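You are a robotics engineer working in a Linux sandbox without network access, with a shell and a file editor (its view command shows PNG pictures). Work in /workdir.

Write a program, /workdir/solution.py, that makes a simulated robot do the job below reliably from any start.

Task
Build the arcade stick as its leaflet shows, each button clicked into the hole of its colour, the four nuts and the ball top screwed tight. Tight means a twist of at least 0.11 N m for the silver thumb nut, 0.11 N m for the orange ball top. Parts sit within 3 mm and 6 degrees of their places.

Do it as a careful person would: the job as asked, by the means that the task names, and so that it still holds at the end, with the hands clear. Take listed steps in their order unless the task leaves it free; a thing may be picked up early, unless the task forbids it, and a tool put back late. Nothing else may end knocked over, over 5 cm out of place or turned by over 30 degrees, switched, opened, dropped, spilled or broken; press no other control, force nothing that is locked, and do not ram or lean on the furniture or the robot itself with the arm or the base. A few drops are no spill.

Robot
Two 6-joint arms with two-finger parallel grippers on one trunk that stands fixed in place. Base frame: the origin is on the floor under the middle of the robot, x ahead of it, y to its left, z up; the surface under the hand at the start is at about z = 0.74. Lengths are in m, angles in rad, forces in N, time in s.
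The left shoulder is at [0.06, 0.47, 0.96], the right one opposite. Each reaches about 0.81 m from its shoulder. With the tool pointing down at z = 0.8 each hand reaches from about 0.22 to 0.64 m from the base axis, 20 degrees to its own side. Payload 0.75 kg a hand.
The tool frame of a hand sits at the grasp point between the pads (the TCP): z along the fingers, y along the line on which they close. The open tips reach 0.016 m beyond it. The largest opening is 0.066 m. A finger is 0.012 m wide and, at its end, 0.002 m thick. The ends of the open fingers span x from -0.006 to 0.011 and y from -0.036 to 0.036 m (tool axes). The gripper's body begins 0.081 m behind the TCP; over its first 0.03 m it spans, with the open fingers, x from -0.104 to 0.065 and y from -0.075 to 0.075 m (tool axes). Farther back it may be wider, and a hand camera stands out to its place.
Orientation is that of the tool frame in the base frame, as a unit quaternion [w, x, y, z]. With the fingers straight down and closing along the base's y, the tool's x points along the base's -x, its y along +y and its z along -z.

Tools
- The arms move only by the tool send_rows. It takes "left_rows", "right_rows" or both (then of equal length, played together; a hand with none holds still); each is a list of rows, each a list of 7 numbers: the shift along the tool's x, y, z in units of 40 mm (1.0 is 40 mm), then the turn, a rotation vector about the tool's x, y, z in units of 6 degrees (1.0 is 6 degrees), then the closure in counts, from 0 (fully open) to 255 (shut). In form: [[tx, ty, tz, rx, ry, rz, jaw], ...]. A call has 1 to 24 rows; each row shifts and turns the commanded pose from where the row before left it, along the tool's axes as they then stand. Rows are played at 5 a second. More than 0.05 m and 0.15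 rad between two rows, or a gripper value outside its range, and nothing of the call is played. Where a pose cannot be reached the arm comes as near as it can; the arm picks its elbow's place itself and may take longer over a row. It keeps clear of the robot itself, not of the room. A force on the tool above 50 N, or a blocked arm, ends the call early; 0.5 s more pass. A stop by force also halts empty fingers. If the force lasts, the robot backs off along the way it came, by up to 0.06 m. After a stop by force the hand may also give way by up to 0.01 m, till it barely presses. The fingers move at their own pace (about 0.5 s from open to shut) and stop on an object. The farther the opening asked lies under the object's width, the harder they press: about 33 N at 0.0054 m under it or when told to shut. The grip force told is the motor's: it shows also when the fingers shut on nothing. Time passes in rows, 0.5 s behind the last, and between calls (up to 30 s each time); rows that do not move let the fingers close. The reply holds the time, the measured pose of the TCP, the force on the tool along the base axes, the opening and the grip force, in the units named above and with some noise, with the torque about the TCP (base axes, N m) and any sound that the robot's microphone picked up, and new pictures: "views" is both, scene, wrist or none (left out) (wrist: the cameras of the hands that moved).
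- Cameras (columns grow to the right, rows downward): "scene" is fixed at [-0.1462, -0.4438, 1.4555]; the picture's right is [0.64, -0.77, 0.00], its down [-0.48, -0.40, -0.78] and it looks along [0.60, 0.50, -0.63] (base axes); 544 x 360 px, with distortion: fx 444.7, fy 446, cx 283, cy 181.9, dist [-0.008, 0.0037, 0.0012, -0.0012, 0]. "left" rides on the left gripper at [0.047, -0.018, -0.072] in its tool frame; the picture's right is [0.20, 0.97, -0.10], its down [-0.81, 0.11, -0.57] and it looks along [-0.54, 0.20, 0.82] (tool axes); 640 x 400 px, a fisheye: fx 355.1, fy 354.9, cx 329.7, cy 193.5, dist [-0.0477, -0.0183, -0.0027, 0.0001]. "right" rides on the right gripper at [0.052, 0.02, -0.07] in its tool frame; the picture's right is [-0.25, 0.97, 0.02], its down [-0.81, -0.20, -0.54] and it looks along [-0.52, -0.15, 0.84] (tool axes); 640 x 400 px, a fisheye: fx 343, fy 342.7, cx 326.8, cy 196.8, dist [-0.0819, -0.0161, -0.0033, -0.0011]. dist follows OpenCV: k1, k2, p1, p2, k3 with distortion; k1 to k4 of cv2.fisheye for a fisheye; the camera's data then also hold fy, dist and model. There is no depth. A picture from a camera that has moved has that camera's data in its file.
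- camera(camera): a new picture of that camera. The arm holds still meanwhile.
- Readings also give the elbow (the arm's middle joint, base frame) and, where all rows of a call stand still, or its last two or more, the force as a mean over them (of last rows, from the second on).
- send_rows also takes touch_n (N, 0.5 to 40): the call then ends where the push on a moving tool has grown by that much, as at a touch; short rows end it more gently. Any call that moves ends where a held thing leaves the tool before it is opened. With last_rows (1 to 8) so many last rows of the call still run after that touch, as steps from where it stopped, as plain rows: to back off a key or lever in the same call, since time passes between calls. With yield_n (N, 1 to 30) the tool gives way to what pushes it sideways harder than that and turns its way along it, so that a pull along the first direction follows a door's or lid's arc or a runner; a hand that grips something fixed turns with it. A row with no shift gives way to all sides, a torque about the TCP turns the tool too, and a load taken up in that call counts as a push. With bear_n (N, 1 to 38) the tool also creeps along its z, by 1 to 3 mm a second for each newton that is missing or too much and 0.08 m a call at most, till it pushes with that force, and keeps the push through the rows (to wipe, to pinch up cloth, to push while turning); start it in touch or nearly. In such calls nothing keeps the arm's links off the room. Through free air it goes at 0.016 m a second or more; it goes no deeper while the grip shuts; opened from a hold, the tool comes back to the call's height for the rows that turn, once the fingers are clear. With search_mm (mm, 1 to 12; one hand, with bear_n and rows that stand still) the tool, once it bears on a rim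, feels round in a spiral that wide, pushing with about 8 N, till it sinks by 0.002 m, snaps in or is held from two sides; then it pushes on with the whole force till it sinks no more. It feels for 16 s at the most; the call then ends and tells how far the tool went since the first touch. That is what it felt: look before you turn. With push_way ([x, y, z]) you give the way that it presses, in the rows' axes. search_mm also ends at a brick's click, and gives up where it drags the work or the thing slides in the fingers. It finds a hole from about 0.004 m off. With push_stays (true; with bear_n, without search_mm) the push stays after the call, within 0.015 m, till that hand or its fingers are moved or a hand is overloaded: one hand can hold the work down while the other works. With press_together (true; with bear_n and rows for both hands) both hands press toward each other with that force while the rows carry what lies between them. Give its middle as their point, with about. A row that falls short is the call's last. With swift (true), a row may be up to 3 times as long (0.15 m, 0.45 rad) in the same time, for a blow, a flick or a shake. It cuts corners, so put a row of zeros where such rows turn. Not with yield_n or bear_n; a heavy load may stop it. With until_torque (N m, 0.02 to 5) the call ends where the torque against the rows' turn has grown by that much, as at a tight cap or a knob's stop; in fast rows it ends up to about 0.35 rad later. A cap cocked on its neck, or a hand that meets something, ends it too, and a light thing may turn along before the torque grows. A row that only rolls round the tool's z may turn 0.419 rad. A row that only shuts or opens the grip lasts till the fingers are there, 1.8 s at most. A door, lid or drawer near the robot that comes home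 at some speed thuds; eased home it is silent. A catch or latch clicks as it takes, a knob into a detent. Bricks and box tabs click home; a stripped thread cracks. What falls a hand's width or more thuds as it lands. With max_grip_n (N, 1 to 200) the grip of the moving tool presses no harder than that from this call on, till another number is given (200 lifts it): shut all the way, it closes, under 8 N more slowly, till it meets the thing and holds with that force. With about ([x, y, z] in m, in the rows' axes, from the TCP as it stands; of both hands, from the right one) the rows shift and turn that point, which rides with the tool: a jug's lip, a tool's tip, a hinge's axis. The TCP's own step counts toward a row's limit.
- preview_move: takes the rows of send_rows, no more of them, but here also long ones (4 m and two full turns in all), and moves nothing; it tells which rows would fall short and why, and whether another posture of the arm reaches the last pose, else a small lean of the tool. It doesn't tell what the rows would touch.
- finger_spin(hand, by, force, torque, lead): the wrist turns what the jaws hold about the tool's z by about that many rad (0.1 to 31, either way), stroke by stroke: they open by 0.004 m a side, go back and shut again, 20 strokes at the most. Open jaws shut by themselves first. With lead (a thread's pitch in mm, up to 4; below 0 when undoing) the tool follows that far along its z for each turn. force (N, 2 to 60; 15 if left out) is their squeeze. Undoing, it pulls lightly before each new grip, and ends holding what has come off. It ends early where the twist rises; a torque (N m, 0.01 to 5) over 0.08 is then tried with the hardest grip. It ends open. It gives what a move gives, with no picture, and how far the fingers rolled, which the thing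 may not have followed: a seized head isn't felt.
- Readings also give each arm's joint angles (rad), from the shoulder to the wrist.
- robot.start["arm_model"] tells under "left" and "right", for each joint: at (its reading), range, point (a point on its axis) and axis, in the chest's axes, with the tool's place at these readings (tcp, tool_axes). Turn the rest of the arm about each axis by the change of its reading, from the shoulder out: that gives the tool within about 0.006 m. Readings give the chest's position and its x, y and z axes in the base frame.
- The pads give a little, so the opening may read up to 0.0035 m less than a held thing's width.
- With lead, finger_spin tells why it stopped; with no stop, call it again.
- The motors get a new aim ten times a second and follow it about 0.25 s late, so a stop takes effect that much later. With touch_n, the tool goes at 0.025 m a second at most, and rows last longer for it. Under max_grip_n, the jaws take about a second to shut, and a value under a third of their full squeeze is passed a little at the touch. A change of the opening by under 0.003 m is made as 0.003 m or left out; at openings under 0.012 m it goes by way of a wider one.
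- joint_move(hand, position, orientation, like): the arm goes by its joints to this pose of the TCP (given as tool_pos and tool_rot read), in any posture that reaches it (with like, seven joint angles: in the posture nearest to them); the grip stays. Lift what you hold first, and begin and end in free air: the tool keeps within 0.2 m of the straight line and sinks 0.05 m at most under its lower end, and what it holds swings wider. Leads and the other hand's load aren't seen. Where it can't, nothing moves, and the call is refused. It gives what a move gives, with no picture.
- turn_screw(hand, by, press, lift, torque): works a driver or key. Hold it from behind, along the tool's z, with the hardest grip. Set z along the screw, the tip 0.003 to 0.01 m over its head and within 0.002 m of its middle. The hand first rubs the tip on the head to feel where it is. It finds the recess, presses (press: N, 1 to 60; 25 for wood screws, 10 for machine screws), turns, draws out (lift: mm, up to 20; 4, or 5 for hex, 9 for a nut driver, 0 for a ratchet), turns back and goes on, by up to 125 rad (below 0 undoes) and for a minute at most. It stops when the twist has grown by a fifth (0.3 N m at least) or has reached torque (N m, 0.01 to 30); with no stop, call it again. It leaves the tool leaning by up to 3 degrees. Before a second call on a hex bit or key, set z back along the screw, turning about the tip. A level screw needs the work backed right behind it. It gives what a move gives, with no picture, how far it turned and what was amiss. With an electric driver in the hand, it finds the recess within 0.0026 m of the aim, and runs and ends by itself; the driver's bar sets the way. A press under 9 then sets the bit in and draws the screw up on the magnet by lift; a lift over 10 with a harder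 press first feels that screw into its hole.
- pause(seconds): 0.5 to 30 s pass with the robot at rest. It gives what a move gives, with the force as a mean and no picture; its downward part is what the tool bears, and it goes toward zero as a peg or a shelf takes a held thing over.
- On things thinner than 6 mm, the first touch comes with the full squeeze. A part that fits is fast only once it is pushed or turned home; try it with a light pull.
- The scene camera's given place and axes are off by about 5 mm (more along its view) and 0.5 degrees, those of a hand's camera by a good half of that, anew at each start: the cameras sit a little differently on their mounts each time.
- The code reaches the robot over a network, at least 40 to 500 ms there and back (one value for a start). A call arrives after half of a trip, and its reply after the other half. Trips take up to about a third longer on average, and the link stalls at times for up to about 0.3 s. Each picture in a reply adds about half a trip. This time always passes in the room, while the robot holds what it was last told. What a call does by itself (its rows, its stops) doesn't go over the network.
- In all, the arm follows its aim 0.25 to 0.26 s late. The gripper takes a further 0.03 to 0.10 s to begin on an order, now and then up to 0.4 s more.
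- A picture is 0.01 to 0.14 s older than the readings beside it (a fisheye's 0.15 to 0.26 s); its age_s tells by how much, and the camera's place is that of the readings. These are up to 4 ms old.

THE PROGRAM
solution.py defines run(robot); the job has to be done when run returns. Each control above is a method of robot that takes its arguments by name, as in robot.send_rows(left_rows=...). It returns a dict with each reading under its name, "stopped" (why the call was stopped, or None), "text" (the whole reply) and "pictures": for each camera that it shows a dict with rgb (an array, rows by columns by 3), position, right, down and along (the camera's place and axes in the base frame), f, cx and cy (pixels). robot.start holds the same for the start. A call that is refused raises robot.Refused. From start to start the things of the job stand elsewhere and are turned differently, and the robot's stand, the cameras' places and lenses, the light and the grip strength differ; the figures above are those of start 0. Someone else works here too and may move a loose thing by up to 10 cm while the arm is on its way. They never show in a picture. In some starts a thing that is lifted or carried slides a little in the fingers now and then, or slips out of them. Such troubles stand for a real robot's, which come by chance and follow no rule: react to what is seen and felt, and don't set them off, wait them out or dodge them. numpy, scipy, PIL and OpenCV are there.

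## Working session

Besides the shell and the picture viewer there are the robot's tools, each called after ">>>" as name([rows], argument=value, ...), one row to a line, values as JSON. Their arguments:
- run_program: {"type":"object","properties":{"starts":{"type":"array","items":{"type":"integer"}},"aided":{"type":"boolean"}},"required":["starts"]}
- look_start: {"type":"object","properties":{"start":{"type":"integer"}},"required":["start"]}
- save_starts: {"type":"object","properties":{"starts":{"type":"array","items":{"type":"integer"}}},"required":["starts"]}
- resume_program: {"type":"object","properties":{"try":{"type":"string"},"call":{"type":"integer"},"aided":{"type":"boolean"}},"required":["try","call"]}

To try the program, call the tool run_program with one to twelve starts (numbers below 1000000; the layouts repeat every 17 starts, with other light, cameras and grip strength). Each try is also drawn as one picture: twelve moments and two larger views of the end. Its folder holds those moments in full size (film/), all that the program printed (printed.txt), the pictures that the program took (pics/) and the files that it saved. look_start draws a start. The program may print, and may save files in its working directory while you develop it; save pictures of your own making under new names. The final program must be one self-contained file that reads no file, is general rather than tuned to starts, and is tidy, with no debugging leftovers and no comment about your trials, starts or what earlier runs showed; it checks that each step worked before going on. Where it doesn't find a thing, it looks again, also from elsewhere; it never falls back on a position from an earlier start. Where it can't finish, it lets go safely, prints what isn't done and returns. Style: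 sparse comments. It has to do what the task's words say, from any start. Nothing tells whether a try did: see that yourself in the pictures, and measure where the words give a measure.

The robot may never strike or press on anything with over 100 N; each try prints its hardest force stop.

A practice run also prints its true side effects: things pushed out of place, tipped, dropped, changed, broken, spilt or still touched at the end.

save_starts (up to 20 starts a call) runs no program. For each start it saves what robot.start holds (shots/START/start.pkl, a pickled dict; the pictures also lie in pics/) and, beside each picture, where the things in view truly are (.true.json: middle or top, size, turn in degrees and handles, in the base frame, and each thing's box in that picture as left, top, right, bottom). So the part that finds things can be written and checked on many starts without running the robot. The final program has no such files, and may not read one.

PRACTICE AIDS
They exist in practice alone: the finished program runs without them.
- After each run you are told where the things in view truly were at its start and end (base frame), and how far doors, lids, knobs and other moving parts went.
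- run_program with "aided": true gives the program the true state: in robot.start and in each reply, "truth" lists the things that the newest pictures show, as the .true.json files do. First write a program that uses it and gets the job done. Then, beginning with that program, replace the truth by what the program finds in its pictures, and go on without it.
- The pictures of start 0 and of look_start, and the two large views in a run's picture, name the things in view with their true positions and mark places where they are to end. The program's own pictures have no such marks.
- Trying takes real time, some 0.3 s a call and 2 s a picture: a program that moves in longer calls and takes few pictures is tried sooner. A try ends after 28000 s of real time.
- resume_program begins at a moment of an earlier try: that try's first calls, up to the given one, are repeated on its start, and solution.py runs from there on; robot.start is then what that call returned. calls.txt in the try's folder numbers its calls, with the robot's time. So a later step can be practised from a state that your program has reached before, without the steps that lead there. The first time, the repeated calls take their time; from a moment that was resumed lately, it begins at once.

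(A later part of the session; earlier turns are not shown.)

```bash
cd /workdir && ls && wc -l src/* dev/*.py
```

```text
dev
mk.py
pics
runs
shots
solution.py
src
start0
up.py
v
    97 src/a_base.py
   119 src/b_shapes.py
   160 src/c_view.py
    96 src/d_kin.py
   105 src/e_parts.py
    52 src/f_calib.py
   323 src/g_find.py
   163 src/h_arm.py
   175 src/i_plan.py
   147 src/j_hands.py
    92 src/k_job.py
    17 dev/boxfit.py
     5 dev/c.py
    15 dev/ed.py
    54 dev/explib.py
     1 dev/fake.py
    12 dev/fing0.py
    44 dev/fing1.py
    25 dev/fing2.py
    17 dev/fr.py
    17 dev/geo.py
    60 dev/geom.py
    67 dev/harness.py
    14 dev/insp.py
    40 dev/kin1.py
    26 dev/kin2.py
    53 dev/lib.py
     9 dev/mont.py
     9 dev/n.py
    20 dev/pan0.py
    48 dev/pan1.py
    14 dev/plan0.py
    15 dev/plot.py
    36 dev/stagea.py
    25 dev/stageb.py
    25 dev/sv.py
    13 dev/t.py
    14 dev/top.py
    15 dev/x1.py
    19 dev/x2.py
    12 dev/x3.py
     7 dev/x4.py
     7 dev/x5.py
  2284 total
```

```bash
cd /workdir && cat src/a_base.py src/b_shapes.py src/d_kin.py
```

```text
"""Assembles the arcade stick in the order of its leaflet, guided by the two hand cameras."""
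import copy
import functools
import itertools
import time

import cv2
import numpy as np
from scipy import ndimage
from scipy.spatial.transform import Rotation

MM = 1e-3
DEG = np.pi / 180
EX, EY, UP = np.eye(3)
FLAT = EX + EY


def vec(*values):
    return np.array(values, float)


def first(items):
    return items[0]


def norm(v):
    return np.linalg.norm(v, axis=-1)


def unit(v):
    return v / (norm(v)[..., None] + 1e-12)


def turn(v):
    return cv2.Rodrigues(np.asarray(v, float))[0]


def turn_of(matrix):
    return Rotation.from_matrix(matrix).as_rotvec()


def turn_onto(a, b):
    axis = np.cross(a, b)
    return turn(unit(axis) * np.arctan2(norm(axis), a @ b))


def wrap(angle, period=2 * np.pi):
    return (angle + period / 2) % period - period / 2


def heading(v):
    return np.arctan2(v[..., 1], v[..., 0])


class Pose:
    def __init__(self, p=(0, 0, 0), R=None):
        self.p = np.array(p, float)
        self.R = np.eye(3) if R is None else R

    def __call__(self, points):
        return np.asarray(points) @ self.R.T + self.p

    def __matmul__(self, other):
        return Pose(self(other.p), self.R @ other.R)

    def __add__(self, shift):
        return Pose(self.p + shift, self.R)

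    def __sub__(self, shift):
        return Pose(self.p - shift, self.R)

    @property
    def inv(self):
        return Pose(-self.p @ self.R, self.R.T)

    @property
    def axis(self):
        return self.R[..., 2]

    @property
    def yaw(self):
        return heading(self.R[:, 0])

    @property
    def tilt(self):
        return np.arccos(np.clip(self.R[..., 2, 2], -1, 1))

    def turned(self, R, about=None):
        about = self.p if about is None else about
        return Pose(about + R @ (self.p - about), R @ self.R)

    def toward(self, other, share):
        return Pose(self.p + share * (other.p - self.p), turn(share * turn_of(other.R @ self.R.T)) @ self.R)


def flat_pose(p, yaw=0.0):
    return Pose(p, turn(UP * yaw))


LENS_LIMIT = 1.08
GAMMA = 2.2
DARKER, LIGHTER, OTHER = vec(1, 1, 1) / 3, -vec(1, 1, 1) / 3, vec(0, 0, 0)


def ring(radius, z, centre=(0, 0), count=48):
    a = np.arange(count) * 2 * np.pi / count
    return np.c_[centre[0] + radius * np.cos(a), centre[1] + radius * np.sin(a), np.full(count, z)]


def lathe(*profile, centre=(0, 0)):
    return np.vstack([ring(radius, z, centre) for radius, z in profile])


def box(xs, ys, zs):
    return np.array(list(itertools.product(xs, ys, zs)), float)


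def edge_rows(points, tangent, contrast, facing):
    """One row per edge point: place, direction, the colour change to its right, and the face that shows it."""
    return np.stack(np.broadcast_arrays(points, tangent, contrast, facing), 1)


def round_edge(radius, z, contrast, centre=(0, 0), count=32, facing=UP):
    points = ring(radius, z, centre, count)
    return edge_rows(points, np.cross(facing, points - vec(*centre, z)), contrast, facing)


def straight_edge(a, b, contrast, count, facing=0 * UP):
    a, b = vec(*a), vec(*b)
    share = (np.arange(count) + 1) / (count + 1)
    return edge_rows(a + share[:, None] * (b - a), b - a, contrast, facing)


def sides(xs, ys, z):
    corners = np.array([(xs[0], ys[0], z), (xs[1], ys[0], z), (xs[1], ys[1], z), (xs[0], ys[1], z)], float)
    return zip(corners, np.roll(corners, -1, 0))


def square_edges(xs, ys, z, contrast, pitch):
    return np.vstack([straight_edge(a, b, contrast, int(norm(b - a) / pitch)) for a, b in sides(xs, ys, z)])


def wall_edges(xs, ys, zs, pitch, outward=1):
    """The lower and upper edges of a box's upright faces, which are darker than what lies flat."""
    rows = []
    for a, b in sides(xs, ys, zs[0]):
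        a, b = (a, b)[::outward]
        facing, rise, count = unit(np.cross(b - a, UP)), UP * (zs[1] - zs[0]), int(norm(b - a) / pitch)
        rows += [straight_edge(a, b, DARKER, count, facing), straight_edge(b + rise, a + rise, DARKER, count, facing)]
    return np.vstack(rows)


class Shape:
    """The edges by which a thing is seen: its lines and the outline of its convex solids."""

    def __init__(self, size, solids=(), lines=(), outline=None, count=60, tint=None, well=None, blinds=()):
        self.solids = [s * size for s in solids]
        self.blinds = [np.array([b.min(0) + 0.1, b.max(0) - 0.1]) * size for b in blinds]
        self.lines = np.vstack([np.zeros((0, 4, 3)), *lines]) * vec(size, 1, 1, 1)[:, None]
        self.outline, self.count, self.tint = outline, count, tint
        points = np.vstack(self.solids or [self.lines[:, 0]])
        self.radius, self.height = norm(points[:, :2]).max(), points[:, 2].max()
        self.middle = UP * self.height / 2
        self.well = None if well is None else vec(*well) * size

    def edges(self, eye):
        points, facing = self.lines[:, 0], self.lines[:, 3]
        sight = unit(eye - points)
        shown = (sight * facing).sum(1) >= 0.2 * norm(facing)
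        if self.well is not None:
            at_rim = points + sight * (self.well[2] - points[:, 2:]) / np.maximum(sight[:, 2:], 0.01)
            shown &= (abs(at_rim) < self.well - 2 * MM)[:, :2].all(1) | (abs(points) > self.well - 0.1 * MM).any(1)
        for corners in self.blinds:
            passage = (corners[:, None] - points) / (sight + 1e-9)
            shown &= np.maximum(passage.min(0).max(1), 0) > passage.max(0).min(1)
        rows = self.lines[shown]
        if self.outline is not None:
            rows = np.vstack([rows, self.silhouette(eye)])
        return rows[:, 0], rows[:, 1], rows[:, 2]

    def silhouette(self, eye):
        axes = turn_onto(UP, unit(eye - self.solids[0].mean(0)))
        hulls = []
        for solid in self.solids:
            c = (solid - eye) @ axes
            flat = c[:, :2] / np.maximum(-c[:, 2:], 1e-3)
            order = cv2.convexHull(flat.astype(np.float32), returnPoints=False).ravel()
            order = np.r_[order, order[0]]
            hulls.append((solid[order], flat[order]))
        spacing = max(norm(np.diff(corner, axis=0)).sum() for corner, _ in hulls) / self.count
        points, tangents = [], []
        for corner, flat in hulls:
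            side = np.diff(corner, axis=0)
            arc = np.r_[0, np.cumsum(norm(np.cross(side, unit(corner[1:] - eye))) + 1e-9)]
            at = np.arange(spacing / 2, arc[-1], spacing)
            k = np.searchsorted(arc, at) - 1
            p = corner[k] + side[k] * ((at - arc[k]) / np.diff(arc)[k])[:, None]
            c = (p - eye) @ axes
            xy = c[:, :2] / np.maximum(-c[:, 2:], 1e-3)
            shown = np.ones(len(p), bool)
            for _, other in hulls:
                if other is not flat:
                    d, rel = np.diff(other, axis=0), xy[:, None] - other[:-1]
                    shown &= (d[:, 0] * rel[..., 1] - d[:, 1] * rel[..., 0] < 0).any(1)
            points.append(p[shown])
            tangents.append(side[k][shown])
        return edge_rows(np.vstack(points), np.vstack(tangents), self.outline, 0 * UP)

    def strength(self, profile, contrast):
        change = profile[:, 4:] - profile[:, :-4]
        if self.tint is not None:
            like = (profile / (profile.sum(-1, keepdims=True) + 30)) @ self.tint
            drop = ndimage.uniform_filter1d(like[:, :-4] - like[:, 4:], 5, axis=1)
            return np.sqrt(norm(change) * 300 * np.maximum(drop, 0))
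        signed = (change * contrast[:, None]).sum(-1)
        return np.where(contrast.any(1)[:, None], signed, norm(change) / 1.7)


UPPER_ARM, FOREARM, HAND, LONGEST = vec(0.06, 0, 0.3), 0.3, 0.2, 0.598
JOINT_AXES = (UP, EY, EY, UP, EY, UP)
JOINT_LOW = vec(-2.9, -1.5, 0.42, -2.0, 0.25, -2.95)
JOINT_HIGH = vec(2.9, 1.17, 2.7, 2.0, 2.1, 2.95)
FINGERTIP = vec(3, 0, 16) * MM


def finger_solids(opening):
    """Convex pieces of both fingers in the tool frame."""
    tip = np.vstack([box((-2, 7.9), (0, 2), (16,)), box((-18.6, 17), (4.5, 22.3), (-30,))])
    root = np.vstack([box((-17, 16.5), (3.5, 22), (-24,)), box((-20, 19), (4, 27), (-33,)),
                      box((-26, 26), (4, 29), (-45, -52)), box((-26, 22), (4, 20), (-75,))])
    return [(solid * MM + EY * opening / 2) * vec(1, side, 1) for solid in (tip, root) for side in (1, -1)]


def finger_outline(opening):
    y = opening / 2 / MM
    sides = (((-18.6, y + 4.55, -30), (-2, y, 16), 20), ((-1.5, y, 16.1), (7.4, y, 16.1), 8),
             ((7.9, y + 1.95, 16), (14.7, y + 17.2, -18.5), 20))
    return Shape(MM, lines=[straight_edge(a * vec(1, side, 1), b * vec(1, side, 1), -side * DARKER, count)
                            for a, b, count in sides for side in (1, -1)])


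class Linkage:
    """One arm's geometry, its joints' zero errors and the place of its camera."""

    def __init__(self, start, side):
        self.side = side
        self.signs = vec(-1, 1, 1, -1, 1, -1) if side == "left" else np.ones(6)
        self.shoulder = vec(*start["arm_model"][side]["point"][1]) + start["chest position"]
        self.offsets, self.gain = np.zeros(6), np.ones(3)
        self.told_mount = self.told_tool(start).inv @ self.told_camera(start["pictures"][side])
        self.mount = self.told_mount

    def told_tool(self, reading):
        joints = np.delete(reading[self.side + "_joint angles"], 2) * self.signs
        return Pose(reading[self.side + "_tool_pos"], self.forward(joints).R)

    @staticmethod
    def told_camera(picture):
        return Pose(picture["position"], turn(turn_of(np.c_[picture["right"], picture["down"], picture["along"]])))

    def frames(self, q):
        pose, frames = Pose(self.shoulder), []
        for axis, angle, link in zip(JOINT_AXES, q, (0 * UP, UPPER_ARM, FOREARM * UP, 0 * UP, 0 * UP, HAND * UP)):
            frames.append((pose.p, pose.R @ axis))
            R = pose.R @ turn(axis * angle)
            pose = Pose(pose.p + R @ link, R)
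        return pose, np.array(frames)

    def forward(self, q):
        return self.frames(q)[0]

    def inverse(self, pose):
        wrist = pose.p - HAND * pose.axis - self.shoulder
        upper, kink = norm(UPPER_ARM), np.arctan2(UPPER_ARM[0], UPPER_ARM[2])
        bend = np.arccos(np.clip((norm(wrist) ** 2 - upper ** 2 - FOREARM ** 2) / (2 * upper * FOREARM), -1, 1))
        lean = (np.arctan2(norm(wrist[..., :2]), wrist[..., 2])
                - np.arctan2(FOREARM * np.sin(bend), upper + FOREARM * np.cos(bend)))
        W = Rotation.from_euler("ZY", np.stack([heading(wrist), lean + bend], -1)).inv().as_matrix() @ pose.R
        return np.stack([heading(wrist), lean - kink, bend + kink, heading(W[..., 2]),
                         np.arccos(np.clip(W[..., 2, 2], -1, 1)), np.arctan2(W[..., 2, 1], -W[..., 2, 0])], -1)

    def margins(self, pose):
        q = self.inverse(pose) - self.offsets
        return np.minimum(q - JOINT_LOW, JOINT_HIGH - q)

    def stretch(self, pose):
        return norm(pose.p - HAND * pose.axis - self.shoulder)

    def drawn_in(self, pose):
        """The pose, shifted toward the shoulder if it is beyond the arm's length."""
        wrist = pose.p - HAND * pose.axis - self.shoulder
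        return pose - unit(wrist * FLAT) * max(norm(wrist[:2]) - np.sqrt(LONGEST ** 2 - wrist[2] ** 2), 0)

    def view(self, picture, opening):
        view = View(picture, self, self.inverse(self.told_camera(picture) @ self.told_mount.inv))
        view.opening = opening
        self.settle(view)
        return view

    def settle(self, view):
        view.tool = self.forward(view.joints + self.offsets + view.play)
        view.pose = view.tool @ self.mount

    def find_mount(self, views):
        """The fingers stay put in the picture while the room changes, which shows where the camera sits."""
        steady = copy.copy(views[0])
        steady.rgb = np.percentile([view.rgb for view in views], 75, axis=0).astype(np.float32)
        steady.pose, steady.free = self.told_mount, np.ones_like(steady.free)
        fit = Fit([steady], finger_outline(steady.opening), Pose(), [3 * MM] * 3 + [0.3 * DEG] * 3,
                  (30, 25, 10, 4, 2))
        if fit.support > 0.6:
            self.mount = fit.pose.inv @ self.told_mount
```

```bash
cd /workdir && cat src/h_arm.py src/k_job.py
```

```text
WIDEST, PICTURE_AGE = 0.066, 0.35
SAG = vec(0, -18, -8, 0, 0, 0) * 1e-3
FRICTION = vec(5.5, 13, 8, 2.5, 3, 6) * 1e-3
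STIFFNESS = vec(43, 265, 227, 10.4, 37, 10.4)


class Trouble(Exception):
    """A step did not work out and has to be looked at again."""


class Tight(Trouble):
    """A turn has met the twist at which it was told to end."""


class Arm(Linkage):
    """Moves one arm by true poses, aiming beyond them by what its soft joints are learnt to lag."""

    def __init__(self, robot, side):
        super().__init__(robot.start, side)
        self.robot, self.jaw, self.load, self.hold = robot, WIDEST, None, None
        self.read(robot.start)
        self.lag = np.c_[SAG, FRICTION]
        self.lag_doubt = np.tile(np.diag([4e-3, 1e-3]) ** 2, (6, 1, 1))
        self.aim, self.in_step = self.q + SAG, False

    def read(self, reply):
        self.q, self.opening = self.inverse(self.told_tool(reply)), reply[self.side + "_width"]

    @property
    def tool(self):
        return self.forward(self.q + self.offsets)

    def call(self, control, **arguments):
        reply = getattr(self.robot, control)(**arguments)
        self.read(reply)
        return reply

    def send(self, rows, **options):
        closure = int(np.clip(round(255 * (1 - self.jaw / WIDEST)), 0, 255))
        return self.call("send_rows", **{self.side + "_rows": [[*map(float, row), closure] for row in rows]}, **options)

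    def lose_step(self):
        self.aim, self.in_step = self.q + self.lag[:, 0], False
        self.lag_doubt[:, 0, 0] += 0.01 ** 2

    def jump(self, goal):
        """Goes there by the joints, after which the robot's own aim is known again."""
        aim = self.inverse(goal) - self.offsets + SAG
        pose = self.forward(aim)
        self.call("joint_move", hand=self.side, position=pose.p.tolist(),
                  orientation=np.roll(Rotation.from_matrix(pose.R).as_quat(), 1).tolist(),
                  like=np.insert(aim * self.signs, 2, 0).tolist())
        self.aim, self.in_step, self.lag[:, 0] = aim, True, SAG

    def course(self, start, goal, pace):
        """Joint angles along a straight line; the roll about the tool is the last joint's own."""
        ends = [self.inverse(pose) - self.offsets for pose in (start, goal)]
        swing = max(norm(turn_of(goal.R @ start.R.T)), abs(ends[1][5] - ends[0][5]))
        count = int(max(norm(goal.p - start.p), 0.3 * swing) / pace) + 1
        course = []
        for share in np.arange(1, count + 1) / count:
            axis = unit(start.axis + share * (goal.axis - start.axis))
            q = self.inverse(Pose(start.p + share * (goal.p - start.p), turn_onto(start.axis, axis) @ start.R))
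            course.append(np.r_[(q - self.offsets)[:5], ends[0][5] + share * (ends[1][5] - ends[0][5])])
        return course

    def rows_to(self, aim, swift):
        aim = np.clip(aim, JOINT_LOW - 0.1, JOINT_HIGH + 0.04)
        step = self.forward(self.aim).inv @ self.forward(aim)
        count = int(max(norm(step.p) / 0.048, norm(turn_of(step.R)) / (0.43 if swift else 0.145))) + 1
        poses = [self.forward(q) for q in np.linspace(self.aim, aim, count + 1)]
        self.aim = aim
        steps = [a.inv @ b for a, b in zip(poses, poses[1:])]
        return [np.r_[step.p / 0.04, turn_of(step.R) / (6 * DEG)] for step in steps]

    def give(self, q, force):
        """How far the joints yield when the fingertips push with this force."""
        tool, frames = self.frames(q + self.offsets)
        return (np.cross(tool(FINGERTIP) - frames[:, 0], force) * frames[:, 1]).sum(1) / STIFFNESS

    def play(self, aims, jaw=None, **options):
        """Sends joint aims as rows, after setting the jaw if one is given."""
        rows = [row for aim in aims for row in self.rows_to(aim, "swift" in options)]
        if jaw is not None:
            self.jaw, rows = jaw, [np.zeros(6)] + rows
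        for start in range(0, len(rows), 24):
            reply = self.send(rows[start:start + 24], **options)
            if reply["stopped"] or "short" in reply["text"]:
                self.lose_step()
                reason = reply["stopped"] or "out of reach"
                raise (Tight if "torque grew" in reason else Trouble)(f"the {self.side} arm: {reason}")
        return reply

    def rub(self, goal, width):
        """While the arm bears down, the wrist alone sweeps the fingertips over a small square about the goal."""
        tool, frames = self.frames(self.q + self.offsets)
        levers = np.cross(frames[3:5, 1], tool(FINGERTIP) - frames[3:5, 0])[:, :2]
        middle = self.aim.copy()
        middle[3:5] = self.q[3:5] + self.lag[3:5, 0] + np.linalg.solve(levers.T, (goal(FINGERTIP) - tool(FINGERTIP))[:2])
        slow = np.r_[-1, np.linspace(-1, 1, 20), -0.3, 0]
        fast = np.r_[0, np.resize([1, 1, -1, -1], 20), 0, 0]
        sweep = np.c_[slow, fast] * (width / norm(levers) + self.lag[3:5, 1])
        return self.play([middle + np.r_[0, 0, 0, turns, 0] for turns in sweep])

    def move(self, *goals, pace=0.04, free=True, push=0.0, **options):
        course = [q for a, b in zip((self.tool,) + goals, goals) for q in self.course(a, b, pace)]
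        before, turning, way, aims = self.q, self.q, np.zeros(6), []
        for q in course:
            moved = abs(q - turning) > 6e-4
            way, turning = np.where(moved, np.sign(q - turning), way), np.where(moved, q, turning)
            aims.append(q + self.lag[:, 0] + way * self.lag[:, 1])
        aims.insert(-1, aims[-1] - 0.5 * way * self.lag[:, 1])
        aims += [aims[-1] + self.give(course[-1], -UP * force) for force in np.linspace(0, push, int(push / 4 + 1.9))[1:]]
        reply = self.play(aims, **options)
        if free:
            self.learn_lag(course[-1] - self.q, way, abs(course[-1] - before)[:5].max())
        return reply

    def reach(self, goal, tolerance, tries=4):
        """Comes down on the goal until it is met; from one side the friction repeats itself."""
        for _ in range(tries):
            if norm((self.tool(FINGERTIP) - goal(FINGERTIP)) / (tolerance, tolerance, 1.5 * MM)) < 1:
                break
            self.move(goal + 3 * MM * UP, goal, pace=0.01)

    def learn_lag(self, shortfall, way, travel):
        self.lag_doubt[:, 0, 0] += (8e-4 + 0.02 * min(travel, 0.3)) ** 2
        self.lag_doubt[:, 1, 1] += 1.5e-4 ** 2
        effect = np.c_[np.ones(6), way]
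        spread = np.einsum("jab,jb->ja", self.lag_doubt, effect)
        gain = spread / ((spread * effect).sum(1) + (2e-3 + 0.02 * min(travel, 0.1)) ** 2)[:, None] * abs(way)[:, None]
        self.lag += gain * np.clip(shortfall, -0.03, 0.03)[:, None]
        self.lag[:, 1] = np.clip(self.lag[:, 1], 0.4 * FRICTION, 2 * FRICTION)
        self.lag_doubt -= gain[:, :, None] * spread[:, None, :]

    def grip(self, opening, **options):
        self.jaw = opening
        return self.send([np.zeros(6)], **options)

    def gaze(self, R, point, distance, aside=0.0):
        """The tool's pose, turned by R, that shows the point in the free band above the fingertips."""
        return Pose(point - R @ self.mount(distance * unit(vec(aside, -0.41, 1))), R)

    def look(self):
        time.sleep(PICTURE_AGE)
        view = self.view(self.robot.camera(camera=self.side)["pictures"][self.side], self.opening)
        view.mask_fingers()
        self.q, self.last_view = view.joints, view
        return view

    def outlook(self):
        """A view in the tool's frame, to tell what the fingers and the load would hide."""
        view = copy.copy(self.last_view)
        view.tool, view.pose, view.opening = Pose(), self.mount, max(self.jaw, self.opening)
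        view.mask_fingers()
        return view.without([self.hold(solid) for solid in self.load.shape.solids] if self.load else [], 3)


def hand_pose(point, yaw, lean=0.0):
    """Fingers down, the camera looking along yaw, the tips leaning that way by lean."""
    return Pose(point, turn(UP * yaw) @ turn(EY * (np.pi - lean)))


THREADS = {"nut": (0.8 * MM, 5), "ball": (1.0 * MM, 4)}
TIGHT = 0.16


class Job(Hands):
    def lower(self, arm, seat, entry, rest=0.0):
        """Lines the load up over its seat by sight and lowers it past the height at which it meets its guide."""
        world, thing = self.world, arm.load
        entry, rest = entry * world.size * UP, rest * world.size * UP

        def mouth():
            return world.case.pose @ seat @ arm.hold.inv + entry

        def height():
            log('  at', (arm.tool(FINGERTIP) - mouth()(FINGERTIP)) / MM)  # DEV
            return (arm.tool.p - mouth().p)[2]

        for _ in range(3):
            if thing is world.panel:
                self.travel(arm, mouth() + 0.045 * UP)
                self.check_hold(arm, arm.look())
            else:
                view = self.view_work(arm, world.case.pose(seat.p), mouth())
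                self.check_hold(arm, view)
                if not world.follow_work(view, thing):
                    raise Trouble("the case is not where it was")
                self.travel(arm, mouth() + 0.012 * UP)
            for width in (1.5 * MM, 2.5 * MM):
                arm.reach(mouth() + 4 * MM * UP, 1.2 * MM, 2)
                height()  # DEV
                arm.move(mouth() - MM * UP, pace=0.004, free=False, push=1.5)
                if height() > -2 * MM:
                    arm.rub(mouth(), width)
                if height() < -MM:
                    arm.move(mouth() - entry + rest, pace=0.004, free=False, push=2)
                    if height() < (rest - entry)[2] + 3 * MM:
                        return
                arm.move(mouth() + 8 * MM * UP, pace=0.01)
        raise Trouble(f"the {thing.kind} did not go in")

    def screw(self, thing):
        """Runs a part down its thread with a light grip that slips when it seats, then tightens it."""
        world, (pitch, turns) = self.world, THREADS[thing.kind]
        arm, grip, yaw, sweep = plan_strokes(world, self.arms, thing)
        log('STROKES', arm.side, grip.lean / DEG, sweep)  # DEV
        turned, stops = 0.0, 0

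        def along(*angles):
            rise = pitch * np.maximum(turns - (turned + vec(*angles)) / (2 * np.pi), 0)
            return [flat_pose(world.case.pose(thing.seat.p) + z * UP, yaw - a) @ grip.tool for a, z in zip(angles, rise)]

        def stroke(start, end, step, jaw, **options):
            angles = np.linspace(start, end, int(abs(end - start) / step) + 2)[1:]
            r = arm.move(*along(*angles), pace=1, swift=True, jaw=jaw, free=jaw > grip.width, **options)
            log('  stroke', turned, along(end)[0].inv(arm.tool.p) / MM, ((arm.aim - arm.q) * 1e3).round(), arm.opening / MM, r[arm.side + '_finger_force'], r[arm.side + '_moment'])  # DEV

        arm.jaw = grip.opening
        self.travel(arm, along(0)[0] + 0.025 * UP)
        arm.move(along(0)[0] + 8 * MM * UP, pace=0.01)
        arm.reach(along(0)[0], 1.5 * MM)
        while stops < 2 and turned < 2 * np.pi * (turns + 5):
            reached = sweep
            try:
                if turned + sweep / 2 < 2 * np.pi * turns:
                    stroke(0, sweep, 0.2 if grip.lean else 0.4, grip.width - 2.5 * MM)
                else:
                    stroke(0, sweep, 0.1, 0, until_torque=TIGHT)
                stops = 0
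            except Tight:
                reached = (yaw + 0.2 - (arm.tool @ grip.tool.inv).yaw) % (2 * np.pi) - 0.2
                stops = stops + 1 if reached < 0.4 else 1
                log('  tight', reached, TAP.last[arm.side + '_moment'])  # DEV
            turned += reached
            log(tr('nut panel ball'))  # DEV
            stroke(reached, 0, 0.3 if grip.lean else 0.4, grip.opening)
        arm.move(along(0)[0] + 0.035 * UP, pace=0.015)
        if stops < 2:
            raise Trouble(f"the {thing.kind} did not get tight")

    def inspect(self, arm, thing, seat):
        world = self.world
        arm.jaw = WIDEST
        view = self.view_work(arm, world.case.pose(seat.p), arm.tool)
        world.follow_work(view, thing)
        view = view.without(world.hidden_by(thing))
        thing.pose = world.case.pose @ seat
        pose = scan([view], thing.shape, [thing.pose], np.arange(0, 12)[:, None] * MM * UP, MM)[0]
        fit = Fit([view], thing.shape, pose, [0.2 * MM, 0.2 * MM, 3 * MM] + [0.005] * 3, (5, 3, 2))
        note('inspect', view, thing, fit)  # DEV
        thing.pose, thing.seat = fit.pose, seat
```

```bash
cd /workdir && cat src/c_view.py src/e_parts.py src/f_calib.py
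```

```text
class View:
    """A hand camera's picture with the best estimate of where it was taken."""

    def __init__(self, picture, arm, joints):
        self.rgb = cv2.GaussianBlur(np.float32(picture["rgb"] * arm.gain) ** GAMMA, (0, 0), 0.7) ** (1 / GAMMA)
        self.focal = vec(picture["f"], picture["fy"])
        self.centre = vec(picture["cx"], picture["cy"])
        self.dist = np.r_[np.asarray(picture["dist"])[3::-1], 1.0]
        self.arm, self.joints, self.play = arm, joints, np.zeros(6)
        self.pose = self.tool = self.opening = None
        self.free = np.ones(self.rgb.shape[:2], np.uint8)

    def project(self, points):
        c = (np.asarray(points) - self.pose.p) @ self.pose.R
        r = np.hypot(c[..., 0], c[..., 1]) + 1e-12
        angle = np.arctan2(r, c[..., 2])
        bent = np.where(angle < LENS_LIMIT, angle * np.polyval(self.dist, angle ** 2), angle + 1)
        return c[..., :2] * (bent / r)[..., None] * self.focal + self.centre

    def ray(self, pixels):
        d = (np.asarray(pixels) - self.centre) / self.focal
        table = np.linspace(0, 1.25, 250)
        angle = np.interp(norm(d), table * np.polyval(self.dist, table ** 2), table)[..., None]
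        return np.concatenate([unit(d) * np.sin(angle), np.cos(angle)], -1) @ self.pose.R.T

    def at_height(self, pixels, z):
        d = self.ray(pixels)
        return self.pose.p + d * ((z - self.pose.p[2]) / np.minimum(d[..., 2:], -1e-3))

    def cover(self, solids, grow=0):
        """Which pixels these convex solids cover."""
        mask = np.zeros(self.rgb.shape[:2], np.uint8)
        for solid in solids:
            c = (solid - self.pose.p) @ turn_onto(UP, unit(solid.mean(0) - self.pose.p))
            flat = (c[:, :2] / np.maximum(c[:, 2:], 1e-3)).astype(np.float32)
            corner = solid[cv2.convexHull(flat, returnPoints=False).ravel()]
            share = np.linspace(0, 1, 12 if len(corner) < 12 else 2)[:, None]
            rim = corner[:, None] + share * (np.roll(corner, -1, 0) - corner)[:, None]
            cv2.fillPoly(mask, [(self.project(rim.reshape(-1, 3)) * 8).astype(np.int32)], 1, shift=3)
        return cv2.dilate(mask, np.ones((2 * grow + 1,) * 2)) > 0

    def without(self, solids, grow=1):
        view = copy.copy(self)
        view.free = self.free * ~self.cover(solids, grow)
        return view

    def mask_fingers(self):
        rows, columns = np.indices(self.rgb.shape[:2])
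        radius = np.hypot(columns - self.centre[0], rows - self.centre[1])
        fingers = self.cover([self.tool(solid) for solid in finger_solids(self.opening)], 1)
        self.free = ((radius < 0.47 * self.rgb.shape[1]) & ~fingers).astype(np.uint8)

    def sample(self, points):
        return self.pixels(self.project(points))

    def pixels(self, uv):
        uv = np.float32(uv)
        return (cv2.remap(self.rgb, uv, None, cv2.INTER_LINEAR, borderMode=cv2.BORDER_REPLICATE),
                cv2.remap(self.free, uv, None, cv2.INTER_NEAREST) > 0)

    def agreement(self, shape, pose, shifts, width):
        """How many of the shape's edge points show an edge, for each shift of its pose."""
        eye, middle = self.pose.p, pose(shape.middle)
        local, tangent, contrast = (part[::2] for part in shape.edges(pose.inv(eye)))
        across = unit(np.cross(pose(local) - eye, tangent @ pose.R.T)) * width
        slide = (self.project(middle + shifts) - self.project(middle))[:, None]
        (inner, free), (outer, also) = (self.pixels(self.project(pose(local) + way * across) + slide) for way in (-1, 1))
        change = outer - inner
        strength = np.where(contrast.any(1), (change * contrast).sum(-1), norm(change) / 1.7).clip(0)
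        return np.where(free & also, strength / (strength + 25), 0.25).mean(1)

    def marks(self, shape, pose, reach):
        """Finds the shape's edges within reach pixels; each is a plane through the camera."""
        eye = self.pose.p
        local, tangent, contrast = shape.edges(pose.inv(eye))
        points, tangent = pose(local), tangent @ pose.R.T
        pixel = norm(points - eye)[:, None] / self.focal[0]
        across = unit(np.cross(points - eye, tangent)) * pixel
        along = unit(np.cross(across, points - eye)) * pixel
        steps = np.arange(-reach - 2, reach + 2.01, 0.5)
        line = points[:, None] + across[:, None] * steps[:, None]
        profile, free = self.sample(line)
        profile = (profile + self.sample(line + 1.3 * along[:, None])[0]
                   + self.sample(line - 1.3 * along[:, None])[0]) / 3
        free = ndimage.minimum_filter1d(free, 7, axis=1)[:, 2:-2]
        steps = steps[2:-2]
        strength = shape.strength(profile, contrast) * free
        peak = np.zeros(strength.shape, bool)
        peak[:, 1:-1] = ((strength[:, 1:-1] >= strength[:, :-2]) & (strength[:, 1:-1] > strength[:, 2:])
                         & free[:, :-2] & free[:, 2:])
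        best = np.argmax(strength * peak * np.exp(-0.5 * (steps / reach) ** 2), 1).clip(1, len(steps) - 2)
        index = np.arange(len(best))
        height = (strength * peak)[index, best]
        # The lens blurs light, not pixel values, so the edge's exact place is taken from linear brightness.
        way = np.where(contrast.any(1)[:, None], contrast, profile[index, best + 4] - profile[index, best])
        light = (profile ** GAMMA * way[:, None]).sum(-1)
        rise = light[:, 4:] - light[:, :-4]
        best = np.argmax(rise * (abs(np.arange(len(steps)) - best[:, None]) <= 2), 1).clip(1, len(steps) - 2)
        low, top, high = (rise[index, best + k] for k in (-1, 0, 1))
        offset = steps[best] + 0.25 * np.clip((high - low) / np.maximum(2 * top - low - high, 1e-6), -1, 1)
        seen = free[:, len(steps) // 2]
        weight = np.minimum(height / np.clip(4 + 0.2 * profile[index, best + 2].mean(-1), 10, 20), 1)
        found = seen & (weight > 0.3)
        normal = unit(np.cross(points + across * offset[:, None] - eye, tangent)) @ self.pose.R
        return Marks(self, local[found], normal[found], weight[found], seen.sum(), len(seen))


class Marks:
    def __init__(self, view, local, normal, weight, seen, total):
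        self.view, self.local, self.normal, self.weight = view, local, normal, weight
        self.seen, self.total = seen, total

    def residual(self, pose):
        """Edge errors in pixels, the edge points and the errors' gradients at them."""
        points = pose(self.local)
        sight = points - self.view.pose.p
        slope = self.normal @ self.view.pose.R.T * (self.view.focal[0] / norm(sight))[:, None]
        return (slope * sight).sum(1), points, slope


class Fit:
    """Moves a shape until its edges lie on those of the pictures; slack bounds each shift and turn."""

    def __init__(self, views, shape, pose, slack, reaches=(10, 6, 3, 2), frame=None):
        frame = Pose(pose(shape.middle)) if frame is None else frame
        pivot, axes = pose.inv(frame.p), frame.R
        # After the pose come the edges' swell and, among several pictures, each one's own small shift.
        prior = 1 / np.r_[slack, 0.15, [(0.6 if len(views) > 1 else 0.001) * MM] * 3 * len(views)] ** 2
        moved = np.zeros(len(prior))
        self.pose, self.support, self.share, self.marks = pose, 0.0, 0.0, []
        for reach in reaches:
            marks = [view.marks(shape, pose, reach) for view in views]
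            sure = np.concatenate([[]] + [m.weight for m in marks])
            if len(sure) < 6:
                return
            source = np.repeat(np.eye(len(views)), [len(m.weight) for m in marks], axis=0)
            for _ in range(4):
                error, points, slope = (np.concatenate(x) for x in zip(*(m.residual(pose) for m in marks)))
                J = np.c_[slope @ axes, np.cross(points - pose(pivot), slope) @ axes, np.ones(len(error)),
                          (source[:, :, None] * slope[:, None]).reshape(len(error), -1)]
                error += J[:, 6:] @ moved[6:]
                weight = sure / (1 + (error / (0.3 * reach)) ** 2) * 6 / (1 + len(sure) / 100)
                H = (J.T * weight) @ J + np.diag(prior)
                step = -np.linalg.solve(H, (J.T * weight) @ error + prior * moved)
                moved += step
                pose = pose.turned(turn(axes @ step[3:6]), pose(pivot)) + axes @ step[:3]
        seen = sum(m.seen for m in marks)
        self.pose, self.marks = pose, marks
        self.support = float((sure * np.exp(-(error + J @ step) ** 2)).sum() / seen)
        self.share = seen / sum(m.total for m in marks)
        self.doubt = np.sqrt(np.diag(np.linalg.inv(H)))[:6]


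def scan(views, shape, poses, shifts, width):
    """Each pose at its best shift, the most promising first."""
    scores = [sum(view.agreement(shape, pose, shifts, width) for view in views) for pose in poses]
    ranked = sorted(zip(scores, poses), key=lambda item: -item[0].max())
    return [pose + shifts[score.argmax()] for score, pose in ranked]


# Sizes in mm at full scale. The case's x runs from the lever to the buttons, its y toward the white button.
RIM, FLOOR, FEET, PLATE, STUD_TOP, MAT = 43, 3, 2, 3, 56.5, 8
SEAT, PINS, PIN_BED = (-72, 0), (36, 0), 8
STUDS = [(x, y) for y in (-65, 65) for x in (-110, 110)]
HOLES = ([(colour, (x, y - row)) for colour, x, y in (("red", -20, 10), ("yellow", 16, 22), ("green", 52, 22),
                                                      ("blue", 88, 18)) for row in (0, 38)] + [("white", (34, 60))])
COLLAR_TOP, SHOULDER, SHAFT_TOP = 38.5, 73, 83
PARTS = {"board": 1, "lever": 1, "ball": 1, "red": 2, "yellow": 2, "green": 2, "blue": 2,
         "washer": 1, "white": 1, "sleeve": 1, "nut": 4}
BUTTONS = ("red", "yellow", "green", "blue", "white")
TINTS = {"red": vec(1, -0.6, -0.4), "yellow": vec(0.6, 0.4, -1.4), "green": vec(-0.7, 1, -0.6),
         "blue": vec(-0.5, -0.5, 1), "ball": vec(1, -0.2, -0.8)}
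RING_CHANNEL = {"red": EX, "yellow": EX, "green": vec(-0.4, 1, 0), "blue": vec(-0.2, 0, 1), "white": DARKER}


def case_shape(size):
    inside = wall_edges((-122.4, 122.4), (-77.4, 77.4), (FLOOR, RIM), 10, -1)
    lines = [wall_edges((-125, 125), (-80, 80), (0, RIM), 14), inside[inside[:, 0, 2] < RIM / 2]]
    lines += [square_edges((x - 4, x + 4), (-14, 14), PIN_BED, LIGHTER, 3.4) for x in (PINS[0] - 33, PINS[0] + 33)]
    for rib in (vec(26.6, 28.4), vec(-28.4, -26.6)):
        for xs, ys in ((SEAT[0] + rib, (-18, 18)), (SEAT[0] + vec(-18, 18), rib)):
            walls = wall_edges(xs, ys, (FLOOR, 13), 6)
            lines += [walls[walls[:, 0, 2] < 8], square_edges(xs, ys, 13, LIGHTER, 6)]
    return Shape(size, [box((-125, 125), (-80, 80), (0, RIM))], lines, vec(-1.5, 1.5, 0), 90, well=(125, 80, RIM))


def panel_shape(size):
    lines = [straight_edge(a, b, -UP, 24) for a, b in list(sides((-125, 125), (-45, 80), PLATE))[1:]]
    lines += [round_edge(12, PLATE, vec(-0.3, 0.3, 0.7), SEAT), round_edge(25, PLATE, EX, SEAT)]
    lines += [round_edge(3, PLATE, DARKER, stud, 12) for stud in STUDS[2:]]
    for colour, place in HOLES:
        lines.append(round_edge(12 if colour == "white" else 15, PLATE, RING_CHANNEL[colour], place, 20))
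        if colour != "white":
            lines.append(round_edge(17.8, PLATE, UP if colour in ("red", "yellow") else EX, place, 20))
    return Shape(size, [box((-125, 125), (-80, 80), (0, PLATE))], lines)


def board_shape(size):
    plugs = ((8, 15), (-15, -8))
    lines = [round_edge(2.5, 1.6, EX, (x, 0), 16) for x in (-33, 33)]
    for ys in plugs:
        lines += [square_edges((-22, 22), ys, 11.5, LIGHTER, 3.4)]
        lines += [straight_edge(a, b, vec(0.6, -1, 0), int(norm(b - a) / 3.4), unit(np.cross(b - a, UP)))
                  for a, b in sides((-22, 22), ys, 1.6)]
    blocks = [box((-22, 22), ys, (1.6, 11.5)) for ys in plugs]
    return Shape(size, [box((-40, 40), (-18, 18), (0, 1.6))] + blocks, lines, OTHER, blinds=blocks)


def lever_shape(size):
    solids = [box((-26, 26), (-26, 26), (0, 33.5)), lathe((4.5, 33.5), (4.5, SHOULDER)),
              lathe((3, SHOULDER), (3, SHAFT_TOP))]
    return Shape(size, solids, [round_edge(9, COLLAR_TOP, LIGHTER, count=12), wall_edges((-26, 26), (-26, 26), (0, 33), 5),
                                square_edges((-26, 26), (-26, 26), 33.5, OTHER, 2.5)])


def button_shape(size, radius, tint):
    solids = [lathe((radius, 20.3), (radius, 21.6), (radius - 1.2, 23)), lathe((radius - 2.6, 0), (radius - 2.6, 20.3)),
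              lathe((radius - 4.5, 23), (radius - 4.5, 26), (radius / 3, 28))]
    return Shape(size, solids, outline=OTHER, tint=tint)


def tube_shape(size, radius, height, bore, outline, rim=None):
    lines = []
    for z, facing in ((height, UP), (0, -UP)):
        lines.append(round_edge(bore, z, DARKER if height > bore else OTHER, count=20, facing=facing))
        if rim is not None:
            lines.append(round_edge(radius, z, rim, count=40, facing=facing))
    return Shape(size, [lathe((radius, 0), (radius, height))], lines, outline)


def part_shapes(scale):
    size = scale * MM
    sphere = lathe(*[(17.1 * np.sin(a), 17 - 17.1 * np.cos(a)) for a in np.linspace(0.1, 3.1, 20)])
    shapes = {colour: button_shape(size, 13.5 if colour == "white" else 16.5, TINTS.get(colour)) for colour, _ in HOLES}
    return dict(shapes, case=case_shape(size), panel=panel_shape(size), board=board_shape(size),
                lever=lever_shape(size), ball=Shape(size, [sphere], outline=OTHER, tint=TINTS["ball"]),
                sleeve=tube_shape(size, 6.5, 32, 5, DARKER), washer=tube_shape(size, 18, 2, 7.5, OTHER),
                nut=tube_shape(size, 9.3, 14, 2.6, OTHER, OTHER))


class Thing:
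    def __init__(self, kind, pose, shapes):
        self.kind, self.pose, self.shapes = kind, pose, shapes
        self.seat = None

    @property
    def shape(self):
        return self.shapes[self.kind]

    @property
    def solids(self):
        return [self.pose(solid) for solid in self.shape.solids]

    @property
    def middle(self):
        return self.pose(self.shape.middle)

    @property
    def squared(self):
        """The pose stood upright or, for a fallen part, rolled until its y is level."""
        if self.pose.tilt < 0.5:
            return self.pose.turned(turn_onto(self.pose.axis, UP), self.pose(1.5 * self.shape.middle))
        return Pose(self.pose.p, turn(UP * heading(self.pose.axis)) @ turn(EY * self.pose.tilt))


ZERO_SPREAD = vec(1.5, 1.5, 1.5, 2, 2, 4) * DEG
MOUNT_SPREAD = np.r_[[0.4 * MM] * 3, [0.25 * DEG] * 3]
PLAY_SPREAD = 0.03 * DEG


def adjust(sightings, rounds=(30, 15, 8, 4, 2, 1, 1, 0.7, 0.7)):
    """Fits the arms' zero errors, the things' poses and their common size to all (thing, marks) at once."""
    arms = list(dict.fromkeys(marks.view.arm for _, marks in sightings))
    views = list(dict.fromkeys(marks.view for _, marks in sightings))
    things = list(dict.fromkeys(thing for thing, _ in sightings))
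    spreads = ([(arm, np.r_[ZERO_SPREAD, MOUNT_SPREAD]) for arm in arms] + [(v, [PLAY_SPREAD] * 6) for v in views]
               + [(thing, [0.1, 0.1, 0.05, 0.3, 0.3]) for thing in things] + [("size", [0.05])])
    ends = np.cumsum([len(spread) for _, spread in spreads])
    index = {key: np.arange(end - len(spread), end) for (key, spread), end in zip(spreads, ends)}
    prior = 1 / np.concatenate([spread for _, spread in spreads]) ** 2
    state = np.zeros(len(prior))
    for arm in arms:
        state[index[arm][:6]] = arm.offsets
    for view in views:
        state[index[view]] = view.play
    for tolerance in rounds:
        H, gradient = np.diag(prior), prior * state
        for thing, marks in sightings:
            view = marks.view
            error, points, slope = marks.residual(thing.pose)
            error += state[index[thing][4]]
            frames = view.arm.frames(view.joints + view.arm.offsets)[1]
            joints = -np.column_stack([np.cross(points - at, slope) @ axis for at, axis in frames])
            J = np.c_[joints, -slope @ view.tool.R, -np.cross(points - view.tool(FINGERTIP), slope) @ view.tool.R,
                      joints, slope, np.cross(points - thing.pose.p, slope)[:, 2], np.ones(len(error)),
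                      (slope * (points - thing.pose.p)).sum(1)]
            columns = np.r_[index[view.arm], index[view], index[thing], index["size"]]
            weight = marks.weight / (tolerance ** 2 + error ** 2) * 2 / (1 + len(error) / 100)
            weight /= 1 + (np.median(abs(error)) / tolerance) ** 2
            H[np.ix_(columns, columns)] += (J.T * weight) @ J
            gradient[columns] += (J.T * weight) @ error
        step = -np.linalg.solve(H, gradient)
        state += step
        for arm in arms:
            change = step[index[arm]]
            arm.offsets = arm.offsets + change[:6]
            arm.mount = arm.mount.turned(turn(change[9:]), FINGERTIP) + change[6:9]
        for view in views:
            view.play = state[index[view]]
            view.arm.settle(view)
        for thing in things:
            thing.pose = thing.pose.turned(turn(UP * step[index[thing][3]])) + step[index[thing][:3]]
        for _, marks in sightings:
            marks.local = marks.local * np.exp(step[-1])
    return np.exp(state[-1])
```

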